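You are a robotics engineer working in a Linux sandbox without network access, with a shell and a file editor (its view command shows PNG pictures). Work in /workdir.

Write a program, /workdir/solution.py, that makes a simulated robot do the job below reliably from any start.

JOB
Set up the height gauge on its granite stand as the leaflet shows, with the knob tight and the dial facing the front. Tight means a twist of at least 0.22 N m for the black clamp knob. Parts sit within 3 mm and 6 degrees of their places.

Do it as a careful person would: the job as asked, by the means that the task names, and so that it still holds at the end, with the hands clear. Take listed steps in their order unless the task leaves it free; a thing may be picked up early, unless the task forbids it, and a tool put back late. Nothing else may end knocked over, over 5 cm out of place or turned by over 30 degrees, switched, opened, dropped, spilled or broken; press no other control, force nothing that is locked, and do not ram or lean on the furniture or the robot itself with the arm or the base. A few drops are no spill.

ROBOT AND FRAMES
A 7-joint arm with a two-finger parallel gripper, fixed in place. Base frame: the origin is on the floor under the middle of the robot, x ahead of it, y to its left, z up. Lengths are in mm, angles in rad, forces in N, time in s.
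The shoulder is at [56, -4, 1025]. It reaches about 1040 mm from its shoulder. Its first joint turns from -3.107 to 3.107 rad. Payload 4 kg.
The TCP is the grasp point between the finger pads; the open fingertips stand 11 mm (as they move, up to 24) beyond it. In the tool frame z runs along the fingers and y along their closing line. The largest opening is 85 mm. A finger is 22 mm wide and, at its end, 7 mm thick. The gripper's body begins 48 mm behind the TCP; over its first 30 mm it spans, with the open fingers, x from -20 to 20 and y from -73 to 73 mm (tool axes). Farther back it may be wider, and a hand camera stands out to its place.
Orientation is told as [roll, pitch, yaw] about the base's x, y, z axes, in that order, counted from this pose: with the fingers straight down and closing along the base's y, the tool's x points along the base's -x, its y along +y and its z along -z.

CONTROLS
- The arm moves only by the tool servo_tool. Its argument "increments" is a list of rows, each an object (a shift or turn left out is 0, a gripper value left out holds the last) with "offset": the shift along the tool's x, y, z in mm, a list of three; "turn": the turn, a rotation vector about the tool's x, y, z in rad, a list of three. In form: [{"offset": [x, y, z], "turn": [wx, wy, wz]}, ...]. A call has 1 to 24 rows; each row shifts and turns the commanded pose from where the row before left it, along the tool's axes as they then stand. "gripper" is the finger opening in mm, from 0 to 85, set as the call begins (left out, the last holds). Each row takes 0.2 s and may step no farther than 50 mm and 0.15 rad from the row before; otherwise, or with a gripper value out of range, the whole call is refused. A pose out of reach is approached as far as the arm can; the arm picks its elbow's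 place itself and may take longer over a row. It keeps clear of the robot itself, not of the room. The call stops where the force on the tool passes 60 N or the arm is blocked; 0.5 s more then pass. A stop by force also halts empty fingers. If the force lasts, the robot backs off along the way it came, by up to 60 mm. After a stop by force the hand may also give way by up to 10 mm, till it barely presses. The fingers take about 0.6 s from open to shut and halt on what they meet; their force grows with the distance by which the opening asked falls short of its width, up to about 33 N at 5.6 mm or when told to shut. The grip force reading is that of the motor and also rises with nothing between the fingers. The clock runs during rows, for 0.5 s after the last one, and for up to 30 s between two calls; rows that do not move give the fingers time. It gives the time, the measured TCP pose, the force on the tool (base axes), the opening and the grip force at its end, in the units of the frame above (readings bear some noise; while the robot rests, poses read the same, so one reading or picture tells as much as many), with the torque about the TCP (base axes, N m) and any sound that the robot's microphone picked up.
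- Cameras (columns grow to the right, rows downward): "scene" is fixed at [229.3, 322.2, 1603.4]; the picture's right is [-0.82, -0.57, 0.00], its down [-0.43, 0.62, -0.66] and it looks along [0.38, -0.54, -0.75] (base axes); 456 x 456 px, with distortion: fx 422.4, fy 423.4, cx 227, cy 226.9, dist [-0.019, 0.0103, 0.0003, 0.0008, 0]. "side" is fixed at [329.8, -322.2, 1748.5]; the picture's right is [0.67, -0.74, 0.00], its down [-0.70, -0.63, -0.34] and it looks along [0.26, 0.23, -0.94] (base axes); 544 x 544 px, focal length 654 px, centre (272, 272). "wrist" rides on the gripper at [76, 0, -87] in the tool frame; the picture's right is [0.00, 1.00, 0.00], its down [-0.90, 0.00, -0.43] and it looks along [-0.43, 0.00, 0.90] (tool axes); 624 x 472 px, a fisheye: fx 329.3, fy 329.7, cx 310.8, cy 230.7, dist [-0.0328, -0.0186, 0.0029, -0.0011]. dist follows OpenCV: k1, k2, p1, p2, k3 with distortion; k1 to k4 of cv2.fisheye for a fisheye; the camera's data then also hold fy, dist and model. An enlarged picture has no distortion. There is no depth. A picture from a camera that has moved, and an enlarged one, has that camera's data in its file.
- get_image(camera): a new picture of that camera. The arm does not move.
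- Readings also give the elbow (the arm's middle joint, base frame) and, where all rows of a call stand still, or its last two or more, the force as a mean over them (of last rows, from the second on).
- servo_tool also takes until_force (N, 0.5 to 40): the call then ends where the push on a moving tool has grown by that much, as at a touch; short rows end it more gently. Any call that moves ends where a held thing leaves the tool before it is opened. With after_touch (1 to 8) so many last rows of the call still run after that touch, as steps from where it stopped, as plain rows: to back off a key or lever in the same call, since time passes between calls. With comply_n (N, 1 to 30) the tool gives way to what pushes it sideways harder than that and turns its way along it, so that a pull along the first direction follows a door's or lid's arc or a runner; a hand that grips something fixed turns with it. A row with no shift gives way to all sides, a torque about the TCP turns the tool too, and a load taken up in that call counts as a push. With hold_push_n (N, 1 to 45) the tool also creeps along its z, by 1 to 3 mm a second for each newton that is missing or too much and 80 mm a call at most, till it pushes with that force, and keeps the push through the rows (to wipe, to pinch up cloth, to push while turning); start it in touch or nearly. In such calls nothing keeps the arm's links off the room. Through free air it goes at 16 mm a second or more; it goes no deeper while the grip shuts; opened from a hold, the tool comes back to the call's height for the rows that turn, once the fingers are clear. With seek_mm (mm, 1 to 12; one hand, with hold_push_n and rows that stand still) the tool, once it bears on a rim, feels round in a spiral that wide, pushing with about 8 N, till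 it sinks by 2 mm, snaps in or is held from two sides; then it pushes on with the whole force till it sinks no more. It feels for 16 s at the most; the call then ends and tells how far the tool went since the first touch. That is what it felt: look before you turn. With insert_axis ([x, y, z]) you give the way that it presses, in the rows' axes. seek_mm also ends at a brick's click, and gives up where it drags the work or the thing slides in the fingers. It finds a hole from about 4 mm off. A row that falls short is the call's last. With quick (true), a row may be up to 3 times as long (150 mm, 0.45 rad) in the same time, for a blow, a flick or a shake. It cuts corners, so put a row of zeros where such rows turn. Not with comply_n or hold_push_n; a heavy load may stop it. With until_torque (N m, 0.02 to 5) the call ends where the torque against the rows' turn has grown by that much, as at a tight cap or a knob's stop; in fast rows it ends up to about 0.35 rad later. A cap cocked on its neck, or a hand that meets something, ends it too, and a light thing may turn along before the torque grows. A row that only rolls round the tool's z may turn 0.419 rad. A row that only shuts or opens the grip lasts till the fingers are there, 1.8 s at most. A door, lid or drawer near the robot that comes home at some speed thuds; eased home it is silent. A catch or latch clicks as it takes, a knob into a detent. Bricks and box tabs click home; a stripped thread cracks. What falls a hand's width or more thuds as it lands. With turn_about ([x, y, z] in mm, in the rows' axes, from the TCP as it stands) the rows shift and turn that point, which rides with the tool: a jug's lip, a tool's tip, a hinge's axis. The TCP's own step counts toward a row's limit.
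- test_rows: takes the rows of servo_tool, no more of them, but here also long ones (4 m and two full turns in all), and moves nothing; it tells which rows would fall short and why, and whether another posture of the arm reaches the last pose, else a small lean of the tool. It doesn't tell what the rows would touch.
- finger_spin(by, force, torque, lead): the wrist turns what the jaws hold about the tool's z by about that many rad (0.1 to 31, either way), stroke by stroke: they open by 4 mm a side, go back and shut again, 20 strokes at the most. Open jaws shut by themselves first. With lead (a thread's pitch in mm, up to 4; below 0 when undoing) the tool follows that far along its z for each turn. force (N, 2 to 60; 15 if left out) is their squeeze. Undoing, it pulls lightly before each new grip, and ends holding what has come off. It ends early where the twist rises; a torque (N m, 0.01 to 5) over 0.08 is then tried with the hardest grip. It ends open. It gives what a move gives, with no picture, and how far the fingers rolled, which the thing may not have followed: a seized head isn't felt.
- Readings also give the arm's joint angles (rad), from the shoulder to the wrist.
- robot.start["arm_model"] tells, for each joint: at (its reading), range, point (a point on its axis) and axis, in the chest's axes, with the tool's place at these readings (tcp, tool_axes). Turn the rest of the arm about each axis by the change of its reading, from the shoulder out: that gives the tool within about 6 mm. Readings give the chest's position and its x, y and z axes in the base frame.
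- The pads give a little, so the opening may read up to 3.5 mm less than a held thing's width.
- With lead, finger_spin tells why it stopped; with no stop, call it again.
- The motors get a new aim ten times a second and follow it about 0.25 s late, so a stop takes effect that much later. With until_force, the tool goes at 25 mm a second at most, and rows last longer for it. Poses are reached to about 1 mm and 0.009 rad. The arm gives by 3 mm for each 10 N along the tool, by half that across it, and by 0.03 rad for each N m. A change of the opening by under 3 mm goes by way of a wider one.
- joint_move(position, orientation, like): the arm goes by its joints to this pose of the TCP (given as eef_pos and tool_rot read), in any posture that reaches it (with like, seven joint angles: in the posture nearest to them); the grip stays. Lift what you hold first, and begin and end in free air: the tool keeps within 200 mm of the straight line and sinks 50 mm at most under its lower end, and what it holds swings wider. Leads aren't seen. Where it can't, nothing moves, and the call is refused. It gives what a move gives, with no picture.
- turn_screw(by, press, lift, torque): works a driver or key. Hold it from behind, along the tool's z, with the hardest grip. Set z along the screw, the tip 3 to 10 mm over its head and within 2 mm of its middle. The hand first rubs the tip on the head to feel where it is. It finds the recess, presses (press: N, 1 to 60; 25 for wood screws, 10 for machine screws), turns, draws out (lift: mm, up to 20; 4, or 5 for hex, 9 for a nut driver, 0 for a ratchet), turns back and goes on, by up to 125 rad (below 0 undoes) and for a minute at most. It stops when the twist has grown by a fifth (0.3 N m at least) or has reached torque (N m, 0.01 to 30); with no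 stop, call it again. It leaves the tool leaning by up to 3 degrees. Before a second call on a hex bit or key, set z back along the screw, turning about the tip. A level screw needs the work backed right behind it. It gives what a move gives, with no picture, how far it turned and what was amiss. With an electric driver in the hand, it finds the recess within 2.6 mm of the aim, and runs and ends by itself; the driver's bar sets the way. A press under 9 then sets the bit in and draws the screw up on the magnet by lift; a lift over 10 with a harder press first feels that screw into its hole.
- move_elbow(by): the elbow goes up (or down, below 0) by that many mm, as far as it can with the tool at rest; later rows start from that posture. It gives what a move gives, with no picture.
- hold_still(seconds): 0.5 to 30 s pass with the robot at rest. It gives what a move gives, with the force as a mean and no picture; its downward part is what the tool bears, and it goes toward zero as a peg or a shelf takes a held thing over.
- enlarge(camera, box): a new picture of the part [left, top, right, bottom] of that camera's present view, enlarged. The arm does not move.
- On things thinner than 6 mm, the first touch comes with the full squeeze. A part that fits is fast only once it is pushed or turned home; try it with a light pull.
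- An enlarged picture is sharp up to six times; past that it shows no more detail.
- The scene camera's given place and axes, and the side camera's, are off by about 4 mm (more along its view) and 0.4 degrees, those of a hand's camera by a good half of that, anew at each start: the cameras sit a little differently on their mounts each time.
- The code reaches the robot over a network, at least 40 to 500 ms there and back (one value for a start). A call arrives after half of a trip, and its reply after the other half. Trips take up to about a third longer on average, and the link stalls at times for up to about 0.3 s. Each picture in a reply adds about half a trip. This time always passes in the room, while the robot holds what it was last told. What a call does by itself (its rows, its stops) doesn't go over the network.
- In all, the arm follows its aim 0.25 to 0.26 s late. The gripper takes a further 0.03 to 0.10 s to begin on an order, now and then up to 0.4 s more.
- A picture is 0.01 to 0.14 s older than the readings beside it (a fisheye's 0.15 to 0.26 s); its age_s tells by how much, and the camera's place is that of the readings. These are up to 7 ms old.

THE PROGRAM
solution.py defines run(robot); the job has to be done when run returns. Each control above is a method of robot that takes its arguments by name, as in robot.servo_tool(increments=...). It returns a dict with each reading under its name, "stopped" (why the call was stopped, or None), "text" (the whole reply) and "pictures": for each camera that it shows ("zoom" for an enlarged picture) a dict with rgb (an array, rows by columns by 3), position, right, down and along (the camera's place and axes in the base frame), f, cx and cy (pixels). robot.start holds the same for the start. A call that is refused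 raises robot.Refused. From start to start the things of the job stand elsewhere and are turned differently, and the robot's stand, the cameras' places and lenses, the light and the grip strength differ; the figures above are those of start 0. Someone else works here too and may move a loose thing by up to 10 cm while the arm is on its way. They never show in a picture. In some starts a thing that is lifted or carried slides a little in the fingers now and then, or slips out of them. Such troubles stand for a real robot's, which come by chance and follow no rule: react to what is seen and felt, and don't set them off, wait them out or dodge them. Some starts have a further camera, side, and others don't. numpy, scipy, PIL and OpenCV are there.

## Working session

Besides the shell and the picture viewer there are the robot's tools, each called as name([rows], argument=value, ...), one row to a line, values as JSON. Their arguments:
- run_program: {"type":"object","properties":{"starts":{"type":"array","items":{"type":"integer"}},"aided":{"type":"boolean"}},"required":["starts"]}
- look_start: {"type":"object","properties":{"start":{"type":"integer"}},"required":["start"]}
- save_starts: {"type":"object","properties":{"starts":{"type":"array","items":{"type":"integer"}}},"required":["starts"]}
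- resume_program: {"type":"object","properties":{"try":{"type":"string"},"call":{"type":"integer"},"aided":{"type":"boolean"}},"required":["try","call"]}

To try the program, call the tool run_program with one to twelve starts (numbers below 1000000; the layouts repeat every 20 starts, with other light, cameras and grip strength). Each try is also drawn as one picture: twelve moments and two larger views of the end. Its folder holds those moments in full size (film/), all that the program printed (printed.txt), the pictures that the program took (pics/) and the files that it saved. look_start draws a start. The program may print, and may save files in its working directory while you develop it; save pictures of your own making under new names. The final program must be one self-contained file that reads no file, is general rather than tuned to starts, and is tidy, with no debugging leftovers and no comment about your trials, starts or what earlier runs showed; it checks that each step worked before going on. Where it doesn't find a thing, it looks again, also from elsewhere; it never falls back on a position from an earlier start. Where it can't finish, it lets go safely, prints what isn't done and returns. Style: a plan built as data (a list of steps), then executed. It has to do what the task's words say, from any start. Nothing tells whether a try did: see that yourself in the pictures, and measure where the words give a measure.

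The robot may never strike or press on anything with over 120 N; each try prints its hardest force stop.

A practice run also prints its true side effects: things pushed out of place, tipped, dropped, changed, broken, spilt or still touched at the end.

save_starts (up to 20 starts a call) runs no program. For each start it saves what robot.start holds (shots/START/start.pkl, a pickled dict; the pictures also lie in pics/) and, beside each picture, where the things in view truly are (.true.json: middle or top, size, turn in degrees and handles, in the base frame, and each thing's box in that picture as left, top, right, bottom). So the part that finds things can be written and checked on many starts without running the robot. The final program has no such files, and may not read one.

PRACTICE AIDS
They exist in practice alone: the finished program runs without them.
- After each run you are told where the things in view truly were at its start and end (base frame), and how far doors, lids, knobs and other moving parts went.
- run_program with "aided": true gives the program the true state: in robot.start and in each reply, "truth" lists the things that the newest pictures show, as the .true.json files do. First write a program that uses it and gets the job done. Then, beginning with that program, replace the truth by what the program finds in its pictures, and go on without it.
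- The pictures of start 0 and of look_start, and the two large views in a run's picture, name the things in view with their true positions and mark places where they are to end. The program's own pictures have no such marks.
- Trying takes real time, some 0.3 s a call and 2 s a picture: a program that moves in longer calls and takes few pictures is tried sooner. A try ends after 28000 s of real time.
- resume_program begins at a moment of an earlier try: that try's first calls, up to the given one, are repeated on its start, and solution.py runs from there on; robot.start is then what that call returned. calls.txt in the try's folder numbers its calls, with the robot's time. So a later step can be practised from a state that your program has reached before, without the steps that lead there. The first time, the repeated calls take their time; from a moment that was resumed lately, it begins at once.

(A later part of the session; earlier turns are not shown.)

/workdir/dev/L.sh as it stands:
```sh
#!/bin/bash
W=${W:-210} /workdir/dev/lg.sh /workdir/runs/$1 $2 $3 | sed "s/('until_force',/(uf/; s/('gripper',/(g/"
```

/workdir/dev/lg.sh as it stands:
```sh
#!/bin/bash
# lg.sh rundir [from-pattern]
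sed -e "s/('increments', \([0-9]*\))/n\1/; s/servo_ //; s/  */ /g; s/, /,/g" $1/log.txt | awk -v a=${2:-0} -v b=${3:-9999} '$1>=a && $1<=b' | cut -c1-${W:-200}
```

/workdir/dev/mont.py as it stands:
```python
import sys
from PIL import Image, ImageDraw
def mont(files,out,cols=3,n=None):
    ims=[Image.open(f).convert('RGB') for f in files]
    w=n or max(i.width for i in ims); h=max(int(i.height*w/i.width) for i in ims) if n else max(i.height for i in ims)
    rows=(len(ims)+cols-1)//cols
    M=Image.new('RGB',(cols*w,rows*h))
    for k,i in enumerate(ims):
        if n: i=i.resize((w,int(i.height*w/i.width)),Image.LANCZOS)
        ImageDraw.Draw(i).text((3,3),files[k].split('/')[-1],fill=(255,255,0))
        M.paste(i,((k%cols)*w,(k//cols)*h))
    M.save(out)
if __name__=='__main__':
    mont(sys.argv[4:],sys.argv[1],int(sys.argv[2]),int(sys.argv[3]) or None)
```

```bash
cd /workdir && cp -r src src_020 && grep -an "recognise\|Error\|>> \|!!" runs/020_start68/log.txt | cut -c1-200 | head -40; ls runs/020_start68 | head -50
```

```text
1:  0    0.0 >> start
2:  0    0.0 >> straighten
6:  3   11.2 >> survey
8:  7   14.4 recognise granite stand 1 share 0.97 merit 4.69 [638.9   20.29 832.41] yaw 77.1 tilt 0.3 | true [639.0, 22.0, 831.0] 77.0 0 cpu 0.6
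9:  8   14.4 recognise gauge holder 1 share 0.80 merit 2.76 [ 684.03 -192.24  763.38] yaw 101.7 tilt 0.5 | true [682.0, -190.0, 764.0] -78.0 0 cpu 0.4
10:  9   14.4 recognise anvil holder 1 share 0.96 merit 3.36 [519.96 187.12 748.61] yaw 179.3 tilt 2.0 | true [520.0, 190.0, 747.0] -90.0 0 cpu 0.4
11: 10   14.4 recognise blue arm 1 share 1.00 merit 4.81 [488.16 -65.24 752.91] yaw -52.7 tilt 1.0 | true [488.0, -63.0, 752.0] -53.0 0 cpu 0.6
12: 11   14.4 recognise brass sleeve 1 share 0.95 merit 4.84 [635.47 188.95 791.16] yaw 7.0 tilt 0.5 | true [634.0, 190.0, 794.0] -36.0 0 cpu 0.4
13: 12   14.4 recognise round anvil 1 share 1.00 merit 5.38 [508.3   28.71 751.44] yaw -0.1 tilt 4.8 | true [507.0, 30.0, 752.0] 147.0 0 cpu 1.2
14: 13   14.4 recognise black knob 1 share 0.79 merit 3.33 [ 462.72 -207.93  751.88] yaw 0.1 tilt 1.4 | true [462.0, -205.0, 751.0] -84.0 0 cpu 1.0
15: 14   14.4 recognise dial gauge 1 share 0.70 merit 2.91 [ 682.65 -191.68  802.55] yaw -78.3 tilt 0.4 | true [682.0, -190.0, 801.0] -78.0 0 cpu 3.7
18: 20   38.9 >> calibrate
30: 35   66.4 >> fit round anvil
31: 35   66.4 >> find round anvil
32: 35   66.4 >> examine round anvil
38: 44   86.3 !! examine Error ^^^^^^^^^^^^^^^^^^^^^^^^^^^^^^^^^^
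39:  File "solution.py", line 660, in recognise
50:ZeroDivisionError: division by zero
81:    fit = recognise(views, self.shape(thing), thing.centre(guess), floors, self.bench.solids(thing))
82:  File "solution.py", line 1733, in recognise
83:    t = _time.process_time(); fit = _recognise(views, thing, spot, floors, others); _S['args'] = spot, floors
85:  File "solution.py", line 660, in recognise
96:ZeroDivisionError: division by zero
calls.txt
f007_stand_rec.jpg
f007_stand_rec.pkl
f008_holder_rec.jpg
f008_holder_rec.pkl
f009_holder_rec.jpg
f009_holder_rec.pkl
f010_arm_rec.jpg
f010_arm_rec.pkl
f011_sleeve_rec.jpg
f011_sleeve_rec.pkl
f012_anvil_rec.jpg
f012_anvil_rec.pkl
f013_knob_rec.jpg
f013_knob_rec.pkl
f014_gauge_rec.jpg
f014_gauge_rec.pkl
f023_stand_fit.jpg
f023_stand_fit.pkl
f026_stand_fit.jpg
f026_stand_fit.pkl
f029_stand_fit.jpg
f029_stand_fit.pkl
f032_stand_fit.jpg
f032_stand_fit.pkl
f035_stand_fit.jpg
f035_stand_fit.pkl
film
film.png
log.txt
pics
printed.txt
solution.py
```

```bash
cd /workdir && W=170 dev/L.sh 020_start67 248 285
```

```text
248 619.5 . n17 p [478.7,-17.7,1034.4] F [0.3,1.0,-0.8] T [-0.02,0.0,0.02] w 18.3 
250 620.6 load 0.83 n 198 change [ 0.15 -0.07 -0.86] [-0. -0.77 0.02] [ 478.76 -17.53 1001.25] yaw -106.4 tilt 0.7 | true [479.0,-18.0,1000.0] -106.0 0
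251 620.6 fit granite stand 0.86 n 70 [507.2 -25.1 830.05] yaw -106.3 tilt 0.1 | true [507.0,-25.0,831.0] -106.0 0
252 620.6 fit blue arm 0.98 n 127 [511.76 -26.56 897.1 ] yaw -106.7 tilt 0.1 | true [512.0,-26.0,898.0] -107.0 0
252 620.6 >> lower dial gauge 48
253 622.8 . n1 p [478.8,-16.7,1033.7] F [-0.4,0.0,-1.2] T [0.0,-0.01,-0.02] w 18.3 
253 622.8 settled in 1 from [-0.84 -1.84 1.07] to [-0.4 -0.05 0.37] [-0.15 0.11 -0.02] aim off [ 0.03 1.51 -0.25]
254 625.2 . n9 (uf6) p [478.6,-17.5,998.7] F [0.0,0.8,-0.8] T [-0.04,-0.01,-0.01] w 18.3 
255 626.0 . n1 p [479.1,-16.4,998.7] F [0.3,0.7,-0.5] T [0.0,0.04,-0.02] w 18.3 
255 626.0 settled in 1 from [-0.79 -0.89 0.87] to [-0.12 0.16 0.87] [-0.21 0.13 -0.02] aim off [ 0.14 1.68 -1.2 ]
256 628.3 . n8 (uf10) p [479.6,-15.9,990.2] F [-0.3,-0.6,-2.1] T [0.01,0.02,-0.02] w 18.3 
257 629.7 . n12 (uf8) p [479.1,-16.1,983.9] F [-1.5,-0.2,1.1] T [-0.03,0.05,0.02] w 18.3 STOP
257 629.7 >> feel 4 10
258 637.5 . n2 ('hold_push_n',10) ('seek_mm',4) ('insert_axis',[-0.008999878500492072,-0.004999776668903321,0.9999470008056617]) p [477.6,-17.6,958.0] F [-0.4,-0.1,1.3] T
258 637.5 TEXT {'the tool went since the first touch': [-2.0,-1.7,-25.9]} stopped in row 2: it sank and bears again,or is held from two sides; the commanded pose i
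259 639.7 . n8 (uf10) p [477.9,-17.8,958.0] F [-1.8,-0.1,0.7] T [0.0,0.15,0.05] w 18.3 STOP
259 639.7 >> feel 4 10
260 647.3 . n2 ('hold_push_n',10) ('seek_mm',4) ('insert_axis',[-0.02099845653403382,-0.0139964558854314,0.9996815313117651]) p [476.1,-16.8,958.2] F [1.4,-0.4,-0.3] T [0
260 647.3 TEXT {'the tool went since the first touch': [-1.7,1.1,0.1]} stopped in row 2: it sank and bears again,or is held from two sides; the commanded pose i
261 649.2 . n8 (uf10) p [476.4,-16.8,958.2] F [1.3,-0.6,1.0] T [0.03,0.11,-0.03] w 18.3 STOP
261 649.2 >> feel 4 10
262 666.5 . n2 ('hold_push_n',10) ('seek_mm',4) ('insert_axis',[-0.011999712002073594,-0.034990335149038376,0.9993156074824538]) p [476.8,-17.0,958.0] F [-1.7,2.0,6.5] T 
262 666.5 TEXT {'the tool went since the first touch': [0.4,-0.3,-0.1]} 
262 666.5 << lower False cpu 0.1
262 666.5 >> lift
263 669.3 . n11 (uf15) p [476.7,-17.6,999.2] F [1.4,0.1,-0.4] T [-0.01,0.02,-0.01] w 18.3 
263 669.3 >> hover
264 671.2 . n6 p [478.9,-17.3,1032.7] F [-0.2,0.3,-0.2] T [0.0,0.0,0.01] w 18.3 
266 672.3 load 0.82 n 194 change [0.51 0.18 0.03] [-0.04 0.09 -0.27] [479.15 -15.98 999.39] yaw -105.9 tilt 0.3 | true [479.0,-17.0,998.0] -106.0 0
267 672.3 fit granite stand 0.66 n 54 [507.11 -24.81 830.07] yaw -106.3 tilt 0.1 | true [507.0,-25.0,831.0] -106.0 0
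268 672.3 fit blue arm 0.98 n 123 [511.73 -26.3 897.13] yaw -106.7 tilt 0.1 | true [511.0,-26.0,898.0] -107.0 0
268 672.3 >> lower dial gauge 48
268 672.3 settled in 0 from [ 0.19 -0.67 -0.67] to [ 0.19 -0.67 -0.67] [-0.25 -0.14 0.48] aim off [0.33 0.42 0.63]
269 676.2 . n9 (uf6) p [479.6,-17.4,996.8] F [-0.3,-0.6,-1.6] T [-0.01,0.03,0.0] w 18.3 
270 677.0 . n1 p [479.5,-17.6,997.6] F [-1.1,-0.8,-1.0] T [0.02,0.03,0.01] w 18.3 
271 677.8 . n1 p [478.5,-16.8,998.4] F [0.3,-0.5,-1.4] T [0.0,0.02,-0.01] w 18.3 
271 677.8 settled in 2 from [ 1.09 -0.77 -1.07] to [-0.01 -0.17 0.53] [-0.25 -0.14 0.48] aim off [-0.61 0.87 0.2 ]
272 680.1 . n8 (uf10) p [478.7,-16.3,990.3] F [0.1,-0.6,-0.8] T [0.01,0.0,-0.04] w 18.3 
273 683.0 . n12 (uf8) p [478.3,-16.4,958.0] F [-0.4,0.0,0.2] T [-0.04,0.05,-0.02] w 18.3 STOP
273 683.0 >> feel 4 10
274 690.0 . n2 ('hold_push_n',10) ('seek_mm',4) ('insert_axis',[-0.006999942833473395,-0.010999508674544075,0.99991500219231]) p [476.5,-17.5,958.1] F [-0.3,-0.5,0.9] T [
274 690.0 TEXT {'the tool went since the first touch': [-1.7,-1.3,0.1]} stopped in row 2: it sank and bears again,or is held from two sides; the commanded pose i
275 691.9 . n8 (uf10) p [476.4,-17.6,958.1] F [1.1,0.6,0.5] T [-0.02,0.05,-0.05] w 18.3 STOP
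275 691.9 >> feel 4 10
276 709.1 . n2 ('hold_push_n',10) ('seek_mm',4) ('insert_axis',[-0.027996341476750394,-0.027985367627877736,0.9992162048639174]) p [477.2,-16.0,957.9] F [-1.7,-2.8,6.4] T
276 709.1 TEXT {'the tool went since the first touch': [0.5,1.5,-0.3]} 
277 711.0 . n8 (uf10) p [477.1,-16.1,957.9] F [0.2,-2.3,-0.5] T [-0.13,0.03,-0.05] w 18.3 STOP
277 711.0 >> feel 4 10
278 728.2 . n2 ('hold_push_n',10) ('seek_mm',4) ('insert_axis',[-0.020998456534033816,-0.029988886437762225,0.9993296410661556]) p [474.9,-15.9,957.8] F [8.1,-9.4,4.8] T 
278 728.2 TEXT {'the tool went since the first touch': [-2.0,0.2,0.0]} 
278 728.2 << lower True cpu 0.1
278 728.2 >> release
279 730.4 . n3 (g36.3) p [475.4,-16.3,957.8] F [-0.8,0.4,0.6] T [0.03,-0.02,0.01] w 36.6 
280 732.1 . n5 p [467.1,-12.2,1008.2] F [0.3,-0.8,-0.4] T [-0.03,-0.02,0.0] w 36.6 
282 733.2 fit granite stand 1.00 n 66 [506.6 -24.08 830.17] yaw -105.6 tilt 0.1 | true [507.0,-24.0,831.0] -106.0 0
282 733.2 >> find dial gauge
283 735.6 . n5 p [467.9,-11.5,1043.0] F [0.2,0.7,0.9] T [0.03,0.0,0.01] w 36.6 
284 740.0 . n19 p [504.4,-16.3,1055.9] F [-0.2,0.5,0.2] T [-0.04,-0.02,0.01] w 36.6 
```

```bash
cd /workdir && sed -n 28,50p runs/020_start68/log.txt | cut -c1-200; grep -an "fit dial\|>> tighten\|>> fit dial" runs/020_start71/log.txt | cut -c1-150
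```

```text
 35   66.4 fit granite stand 0.99 n 240 [637.36  20.9  831.2 ] yaw 77.2 tilt 0.1 | true [639.0, 22.0, 831.0] 77.0 0
 35   66.4 << calibrate mount [-0.    1.24  0.43] [ 0.07 -0.26  0.11] bench 740.65 [638.58  21.78 831.65] yaw 76.9 tilt 0.1 | true [639.0, 22.0, 831.0] 77.0 0 cpu 2.2
 35   66.4 >> fit round anvil
 35   66.4 >> find round anvil
 35   66.4 >> examine round anvil
 36   71.1    . servo_ ('increments', 15) p [559.8, 15.9, 961.6] F [-0.3, 0.6, 1.1] T [-0.04, -0.01, 0.04] w 85.1 
 37   74.4    . servo_ ('increments', 14) p [534.4, 31.3, 923.3] F [-0.1, -0.9, -0.7] T [0.01, 0.0, 0.02] w 85.1 
 38   76.0    . servo_ ('increments', 5) p [533.6, 31.9, 887.7] F [0.5, -0.2, 0.3] T [-0.01, -0.01, 0.01] w 85.1 
 41   81.2    . servo_ ('increments', 17) p [498.7, 25.5, 885.0] F [0.0, -0.5, -0.1] T [0.03, -0.01, -0.02] w 85.1 
 42   85.2    . servo_ ('increments', 17) p [466.5, 21.5, 883.7] F [-0.7, 0.5, -0.4] T [0.0, -0.04, 0.02] w 85.1 
 44   86.3 !! examine Error ^^^^^^^^^^^^^^^^^^^^^^^^^^^^^^^^^^
  File "solution.py", line 660, in recognise
    guesses = [guess for floor in floors for guess in likely_poses(views[0], thing, spot, floor)]
                                                      ~~~~~~~~~~~~^^^^^^^^^^^^^^^^^^^^^^^^^^^^^^
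  File "solution.py", line 638, in likely_poses
    ranked, kept = match_colours(thing, view, spot, floor), []
                   ~~~~~~~~~~~~~^^^^^^^^^^^^^^^^^^^^^^^^^^
  File "solution.py", line 501, in match_colours
    score = sum(weights[paint] * cv2.matchTemplate(paints[paint], np.float32(mask / mask.sum()), cv2.TM_CCORR)
            ~~~~~~~~~~~~~~~~~~~~~~~~~~~~~~~~~~~~~~~~~~~~~~~~~~~~~~~~~~~~~~~~~~~~~~~~~~~~~~~~~~~~~~~~~~~~~~~~~~
                for paint, mask in masks.items()) / sum(weights.values())
                ~~~~~~~~~~~~~~~~~~~~~~~~~~~~~~~~~~^~~~~~~~~~~~~~~~~~~~~~~
ZeroDivisionError: division by zero
174:146  253.3 >> tighten
248:201  517.5 >> fit dial gauge
252:205  528.1 fit dial gauge 0.73 n 220 [ 735.13 -222.63  800.65] yaw -92.1 tilt 0.0 | true [735.0, -222.0, 801.0] -92.0 0
259:209  535.1 fit dial gauge 0.74 n 162 [ 734.98 -222.6   800.69] yaw -92.1 tilt 0.0 | true [735.0, -222.0, 801.0] -92.0 0
298:241  592.1 fit dial gauge 0.90 n 236 [714.21 -17.26 923.27] yaw 83.2 tilt 0.1 | true [714.0, -16.0, 923.0] 83.0 0
307:247  600.6 fit dial gauge 0.81 n 191 [713.95 -16.9  923.17] yaw 83.2 tilt 0.1 | true [714.0, -16.0, 923.0] 83.0 0
342:275  637.3 fit dial gauge 0.89 n 233 [714.07 -19.57 923.25] yaw 82.7 tilt 0.1 | true [714.0, -19.0, 923.0] 83.0 0
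```

```bash
cd /workdir && W=150 dev/L.sh 020_start71 186 277 | grep -v "TEXT" | cut -c1-150
```

```text
186 339.8 . n10 (uf6) p [650.8,-6.4,942.1] F [0.1,0.3,-0.1] T [0.0,0.0,0.01] w 52.5 
187 340.6 . n1 p [650.8,-6.2,943.3] F [-0.1,-0.5,0.2] T [-0.01,-0.01,-0.01] w 52.5 
188 341.3 . n1 p [650.3,-7.0,943.3] F [-0.7,-0.2,0.8] T [0.0,0.01,0.01] w 52.5 
188 341.3 settled in 2 from [ 0.7 0.71 -1.18] to [0.2 0.11 0.02] [ 0. 0.02 -0.21] aim off [-0.93 -0.96 0.61]
189 342.9 . n3 (g0.0) p [650.3,-6.6,943.4] F [-0.2,1.7,0.3] T [0.08,-0.03,0.05] w 33.5 
190 407.4 . finger ('by',31) ('force',25) ('torque',0.32) ('lead',1.25) p [650.5,-6.3,940.1] F [0.9,-0.3,0.2] T [-0.01,0.01,-0.01] w 49.8 
191 467.9 . finger ('by',31) ('force',25) ('torque',0.32) ('lead',1.25) p [650.6,-7.0,938.5] F [-0.6,0.7,-0.2] T [0.0,0.01,-0.02] w 49.2 
192 504.7 . finger ('by',31) ('force',25) ('torque',0.32) ('lead',1.25) p [650.5,-6.5,938.5] F [0.5,0.3,-0.4] T [-0.03,0.01,0.02] w 49.7 STOP
192 504.7 >> release
193 506.1 . n3 (g67.7) p [650.5,-6.5,938.5] F [0.3,0.4,0.7] T [0.0,-0.02,-0.04] w 67.6 
194 507.6 . n5 p [649.3,-6.2,993.2] F [0.7,-0.2,-0.3] T [-0.04,-0.01,0.0] w 67.6 
194 507.6 >> find black knob
195 509.7 . n7 p [648.6,-8.2,1005.6] F [0.6,0.0,0.4] T [0.03,0.0,0.0] w 67.6 
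197 510.8 fit black knob 0.95 n 140 [650.34 -7.32 920.18] yaw 0.0 tilt 1.2 | true [650.0,-6.0,921.0] 31.0 0
197 510.8 >> find granite stand
198 516.5 . n23 p [569.3,-57.4,1062.6] F [0.3,0.8,0.3] T [0.03,0.05,0.02] w 67.6 
200 517.5 fit granite stand 0.91 n 72 [685.39 -10.46 830.08] yaw 83.3 tilt 0.1 | true [685.0,-10.0,831.0] 83.0 0
201 517.5 fit blue arm 0.98 n 134 [681.28 -10.27 897.01] yaw 82.8 tilt 0.1 | true [681.0,-10.0,898.0] 83.0 0
201 517.5 >> fit dial gauge
201 517.5 >> find dial gauge
202 522.7 . n20 p [625.1,-130.4,991.0] F [-0.2,0.3,0.2] T [0.01,-0.02,0.01] w 67.6 
203 527.1 . n19 p [678.5,-199.0,923.3] F [0.4,-0.1,-0.1] T [-0.02,-0.03,-0.02] w 67.6 
205 528.1 fit dial gauge 0.73 n 220 [ 735.13 -222.63 800.65] yaw -92.1 tilt 0.0 | true [735.0,-222.0,801.0] -92.0 0
205 528.1 >> plan_move dial gauge
205 528.1 << plan_move cost 1.87 w 19 pick [ 735.67 -219.54 834.5 -0.26 0.01 4.68] [701.68 0.27 1.34 1.68] to 0.0 [715.41 -14.63 922.34] yaw 83.3 tilt
205 528.1 >> pick dial gauge
205 528.1 >> grip dial gauge
206 531.3 . n3 (g37.0) p [678.5,-198.9,923.7] F [0.5,0.9,0.4] T [0.03,-0.01,0.01] w 37.5 
207 534.1 . n9 p [736.0,-206.7,887.6] F [-0.4,0.1,-0.1] T [-0.01,0.02,0.01] w 37.5 
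209 535.1 fit dial gauge 0.74 n 162 [ 734.98 -222.6 800.69] yaw -92.1 tilt 0.0 | true [735.0,-222.0,801.0] -92.0 0
210 536.6 . n3 p [735.8,-209.8,873.2] F [0.4,-0.2,-0.5] T [-0.01,0.02,0.03] w 37.5 
210 536.6 settled in 0 from [-0.08 -0.61 0.01] to [-0.08 -0.61 0.01] [-0.21 -0.1 -0.22] aim off [ 0.08 0.61 -0.01]
211 539.4 . n11 (uf6) p [734.9,-220.6,835.3] F [0.0,-1.4,0.9] T [0.01,0.0,0.0] w 37.5 
212 540.1 . n1 p [735.5,-219.4,835.1] F [-0.7,-0.4,-0.2] T [-0.01,0.01,-0.05] w 37.5 
212 540.1 settled in 1 from [-0.6 -1.08 0.75] to [0. 0.12 0.55] [-0.15 -0.11 -0.22] aim off [ 0.3 0.44 -0.94]
213 541.5 . n3 (g0.0) p [735.5,-219.4,834.0] F [-1.4,-0.1,0.7] T [-0.02,-0.03,0.0] w 18.7 
213 541.5 >> lift
214 544.5 . n12 (uf15) p [735.2,-218.9,880.7] F [0.0,0.3,-1.5] T [0.03,-0.03,0.0] w 18.7 
216 545.5 load 0.85 n 230 change [ 0.31 0.07 -0.73] [ 0.19 0.07 -0. ] [ 734.81 -222.04 847.01] yaw -92.4 tilt 0.0 | true [735.0,-222.0,848.0] -93.0 0
216 545.5 >> insert dial gauge 0.0
216 545.5 >> hover
217 550.8 . n9 p [730.9,-218.5,950.3] F [0.3,0.3,-0.7] T [-0.01,0.01,-0.01] w 18.7 
218 555.1 . n19 p [725.9,-167.4,971.3] F [-0.1,0.3,-0.5] T [0.02,-0.01,-0.01] w 18.7 
219 559.5 . n19 p [720.7,-115.9,990.9] F [0.7,-0.5,-0.2] T [0.0,-0.02,0.01] w 18.7 
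220 563.9 . n19 p [716.6,-65.3,1012.1] F [-0.1,0.1,-1.3] T [-0.01,0.02,-0.02] w 18.7 
221 568.0 . n18 p [714.3,-18.6,1032.3] F [0.0,0.6,-1.2] T [0.0,0.03,-0.03] w 18.7 
223 569.1 load 0.83 n 218 change [ 0.22 -0.02 -0.3 ] [0.05 0.04 0.06] [714.24 -16.61 999.29] yaw 83.3 tilt 0.1 | true [714.0,-16.0,1000.0] 83.0 0
224 569.1 fit granite stand 0.97 n 65 [684.28 -10.33 830.1 ] yaw 83.2 tilt 0.1 | true [685.0,-10.0,831.0] 83.0 0
225 569.1 fit blue arm 0.97 n 127 [680.12 -10.17 896.93] yaw 82.8 tilt 0.1 | true [681.0,-10.0,898.0] 83.0 0
225 569.1 >> lower dial gauge 46
226 570.9 . n1 p [713.5,-16.4,1031.0] F [-0.6,0.1,-1.5] T [0.02,0.03,0.0] w 18.7 
226 570.9 settled in 1 from [ 0.54 -1.7 0.95] to [-0.36 0.6 -0.35] [0.1 0.07 0.17] aim off [ 1.02 0.31 -0.05]
227 573.3 . n9 (uf6) p [713.6,-16.3,996.5] F [-0.3,0.3,-2.0] T [0.01,0.0,-0.02] w 18.7 
228 574.0 . n1 p [714.2,-17.7,998.1] F [-0.4,0.0,-1.3] T [0.03,0.03,0.01] w 18.7 
229 574.8 . n1 p [714.1,-16.0,997.9] F [0.3,0.2,-1.5] T [0.01,-0.02,0.01] w 18.7 
230 575.6 . n1 p [713.4,-17.0,997.2] F [-0.7,0.7,-1.0] T [0.02,0.04,-0.01] w 18.7 
230 575.6 settled in 3 from [-0.42 0.72 -1.35] to [-0.47 -0.08 -0.65] [0.04 0.07 0.11] aim off [1.07 0.44 0.85]
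231 577.8 . n8 (uf10) p [713.3,-17.9,989.9] F [-0.7,0.0,-1.9] T [-0.01,0.01,-0.01] w 18.7 
232 580.8 . n12 (uf8) p [713.7,-18.8,956.0] F [0.7,0.3,1.0] T [0.01,-0.05,-0.01] w 18.7 STOP
232 580.8 << lower True cpu 0.0
232 580.8 >> release
233 582.1 . n3 (g36.7) p [713.7,-18.8,956.0] F [0.8,-0.5,0.1] T [0.03,0.02,-0.02] w 36.9 
234 583.7 . n5 p [711.6,-32.0,1009.3] F [-0.1,-0.2,0.0] T [0.01,-0.03,-0.03] w 36.9 
236 584.7 fit granite stand 0.91 n 60 [684.29 -10.56 830.14] yaw 83.2 tilt 0.1 | true [685.0,-10.0,831.0] 83.0 0
236 584.7 >> find dial gauge
237 586.8 . n5 p [707.0,-40.9,1042.5] F [0.2,-0.3,0.5] T [-0.01,-0.02,-0.02] w 36.9 
238 589.9 . n12 p [633.6,-17.8,1041.6] F [0.4,-0.3,-0.1] T [0.0,0.01,0.01] w 36.9 
239 591.0 . n3 p [638.7,-17.8,1034.8] F [-0.3,-0.1,-0.4] T [-0.01,0.01,0.02] w 36.9 
241 592.1 fit dial gauge 0.90 n 236 [714.21 -17.26 923.27] yaw 83.2 tilt 0.1 | true [714.0,-16.0,923.0] 83.0 0
241 592.1 >> plan_move dial gauge
241 592.1 << plan_move cost 1.85 w 19 pick [713.71 -18.78 957.43 0.13 -0.01 1.45] [694.99 0.13 1.54 -1.59] to 0.0 [714.26 -14.78 922.4 ] yaw 83.2 tilt
241 592.1 >> pick dial gauge
241 592.1 >> grip dial gauge
242 593.7 . n3 (g37.0) p [638.7,-17.8,1035.0] F [-1.2,-0.9,0.2] T [0.0,-0.01,-0.04] w 36.9 
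243 595.0 . n3 p [631.5,-17.2,1044.8] F [-0.5,-0.1,0.2] T [-0.02,-0.03,0.01] w 36.9 
244 598.0 . n12 p [704.1,-29.2,1045.1] F [-0.6,-0.3,-1.2] T [0.01,-0.01,-0.01] w 36.9 
245 599.6 . n5 p [712.7,-25.7,1011.6] F [0.1,-0.2,-0.1] T [-0.05,0.0,-0.01] w 36.9 
247 600.6 fit dial gauge 0.81 n 191 [713.95 -16.9 923.17] yaw 83.2 tilt 0.1 | true [714.0,-16.0,923.0] 83.0 0
248 602.1 . n3 p [712.7,-23.2,996.7] F [0.3,0.0,0.1] T [-0.01,0.0,-0.02] w 36.9 
248 602.1 settled in 0 from [ 0.02 0.35 -0.28] to [ 0.02 0.35 -0.28] [0.06 0.17 0.15] aim off [-0.02 -0.35 0.28]
249 604.6 . n10 (uf6) p [713.1,-17.4,955.6] F [0.3,0.0,0.0] T [-0.01,0.0,0.0] w 36.9 
250 605.4 . n1 p [714.0,-18.5,956.8] F [0.7,-0.2,0.7] T [0.01,0.03,-0.01] w 36.9 
250 605.4 settled in 1 from [-0.24 0.99 -1.72] to [ 0.66 -0.11 -0.52] [0.06 0.17 0.15] aim off [-0.51 -0.53 1.65]
251 606.9 . n3 (g0.0) p [713.9,-18.5,956.6] F [0.2,0.2,0.3] T [0.02,0.01,-0.01] w 18.2 
251 606.9 >> lift
252 609.9 . n12 (uf15) p [713.4,-18.4,1003.7] F [-0.1,-0.9,-1.0] T [0.02,-0.02,-0.01] w 18.2 
254 611.0 load 0.83 n 192 change [-0.15 0.1 -0.45] [-0.02 0.04 -0.02] [713.5 -17.57 969.59] yaw 83.3 tilt 0.1 | true [713.0,-17.0,970.0] 83.0 0
254 611.0 >> insert dial gauge 0.0
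254 611.0 >> hover
255 613.3 . n5 p [713.9,-16.7,1031.8] F [0.0,0.1,-0.8] T [-0.04,0.0,-0.02] w 18.2 
257 614.3 load 0.78 n 182 change [ 0.06 -0.02 -0.1 ] [ 0.02 0.03 -0.01] [714.17 -16.07 998.06] yaw 82.8 tilt 0.1 | true [714.0,-15.0,998.0] 83.0 0
258 614.3 fit granite stand 0.88 n 57 [684.08 -12.68 830.15] yaw 83.2 tilt 0.1 | true [685.0,-10.0,831.0] 83.0 0
259 614.3 fit blue arm 0.98 n 128 [679.91 -12.47 896.84] yaw 79.4 tilt 0.1 | true [680.0,-12.0,898.0] 80.0 0
259 614.3 >> lower dial gauge 46
260 616.2 . n1 p [712.9,-19.0,1032.9] F [-0.7,0.5,-1.3] T [0.0,-0.02,-0.02] w 18.2 
260 616.2 settled in 1 from [ 0.79 3.48 -0.11] to [-0.31 1.38 0.89] [ 0.01 0.01 -0.4 ] aim off [ 0.22 -0.16 -0.73]
261 618.5 . n9 (uf6) p [713.1,-19.2,999.2] F [-0.3,1.4,-1.4] T [0.02,0.02,0.0] w 18.2 
262 619.3 . n1 p [713.2,-19.2,998.7] F [0.4,-1.0,-1.2] T [0.01,0.0,0.01] w 18.2 
263 620.0 . n1 p [713.6,-20.8,998.0] F [-0.9,-0.3,-1.3] T [0.02,0.0,-0.01] w 18.2 
264 620.8 . n1 p [713.5,-20.6,998.2] F [-0.5,0.3,-0.9] T [0.0,0.01,0.03] w 18.2 
264 620.8 settled in 3 from [-0.11 1.18 0.69] to [ 0.29 -0.22 -0.31] [ 0.01 0.01 -0.4 ] aim off [-0.51 0.47 0.28]
265 623.0 . n8 (uf10) p [713.0,-21.2,990.4] F [0.0,1.0,-1.6] T [-0.02,0.01,0.01] w 18.2 
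266 626.0 . n12 (uf8) p [713.3,-20.5,956.7] F [-0.3,-0.7,0.2] T [0.01,0.02,0.0] w 18.2 STOP
266 626.0 << lower True cpu 0.0
266 626.0 >> release
267 627.4 . n3 (g36.2) p [713.3,-20.5,956.8] F [-0.7,-0.4,-0.7] T [-0.02,-0.01,-0.03] w 36.2 
268 628.9 . n5 p [712.2,-28.4,1011.8] F [0.8,0.2,0.0] T [0.0,-0.01,-0.03] w 36.2 
270 630.0 fit granite stand 0.98 n 65 [684.17 -13.69 830.06] yaw 83.4 tilt 0.1 | true [685.0,-10.0,831.0] 83.0 0
270 630.0 >> find dial gauge
271 632.1 . n5 p [704.7,-31.7,1046.1] F [0.7,0.0,0.4] T [0.04,0.02,0.01] w 36.2 
272 635.1 . n12 p [630.7,-21.0,1043.8] F [0.4,-0.1,0.1] T [-0.02,-0.01,0.0] w 36.2 
273 636.2 . n3 p [637.4,-21.1,1033.6] F [0.2,0.6,-0.3] T [-0.02,-0.04,-0.02] w 36.2 
275 637.3 fit dial gauge 0.89 n 233 [714.07 -19.57 923.25] yaw 82.7 tilt 0.1 | true [714.0,-19.0,923.0] 83.0 0
275 637.3 >> withdraw
276 642.0 . n19 p [440.5,-0.9,1119.3] F [-0.2,-0.4,0.3] T [0.04,-0.02,0.0] w 36.2 
276 642.0 PRINT The height gauge is set up.
276 642.0 TRUE anvil [0,1,0] t0 sleev [-1,0,0] t0 arm [-3,1,0] t0 y-4 knob [0,0,0] t0 gauge [-5,1,0] t0 y0
276 642.0 END round anvil [0. 0. 0.] [0. 0. 0.]
276 642.0 END brass sleeve [0. 0. 0.] [0. 0. 0.]
276 642.0 END blue arm [ 1.7 0.08 -0.3 ] [ 0.02 0.03 -3.84]
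276 642.0 END black knob [0. 0. 0.] [0. 0. 0.]
276 642.0 END dial gauge [ 0.21 -0.26 0.93] [ 0.13 -0.05 -0.64]
276 642.0 cpu 46.884313537
```

```bash
cd /workdir; ls runs/020_start71 | grep -v "^f[0-9]"; tail -5 runs/020_start71/calls.txt | cut -c1-200; grep -a "finger_spin" runs/020_start71/calls.txt | cut -c1-400
```

```text
calls.txt
film
film.png
log.txt
pics
printed.txt
solution.py
272 635.1 s servo_tool
273 636.2 s servo_tool
274 637.3 s hold_still
275 637.4 s enlarge
276 642.0 s servo_tool
172 317.0 s finger_spin
190 407.4 s finger_spin
191 467.9 s finger_spin
192 504.7 s finger_spin
```

```bash
cd /workdir && python dev/mont.py pics/m.png 3 500 runs/020_start71/f224_stand_fit.jpg runs/020_start71/f258_stand_fit.jpg runs/020_start71/f270_stand_fit.jpg runs/020_start71/f200_stand_fit.jpg runs/020_start67/f267_stand_fit.jpg runs/020_start71/f275_gauge_fit.jpg
```

```text
(no output)
```

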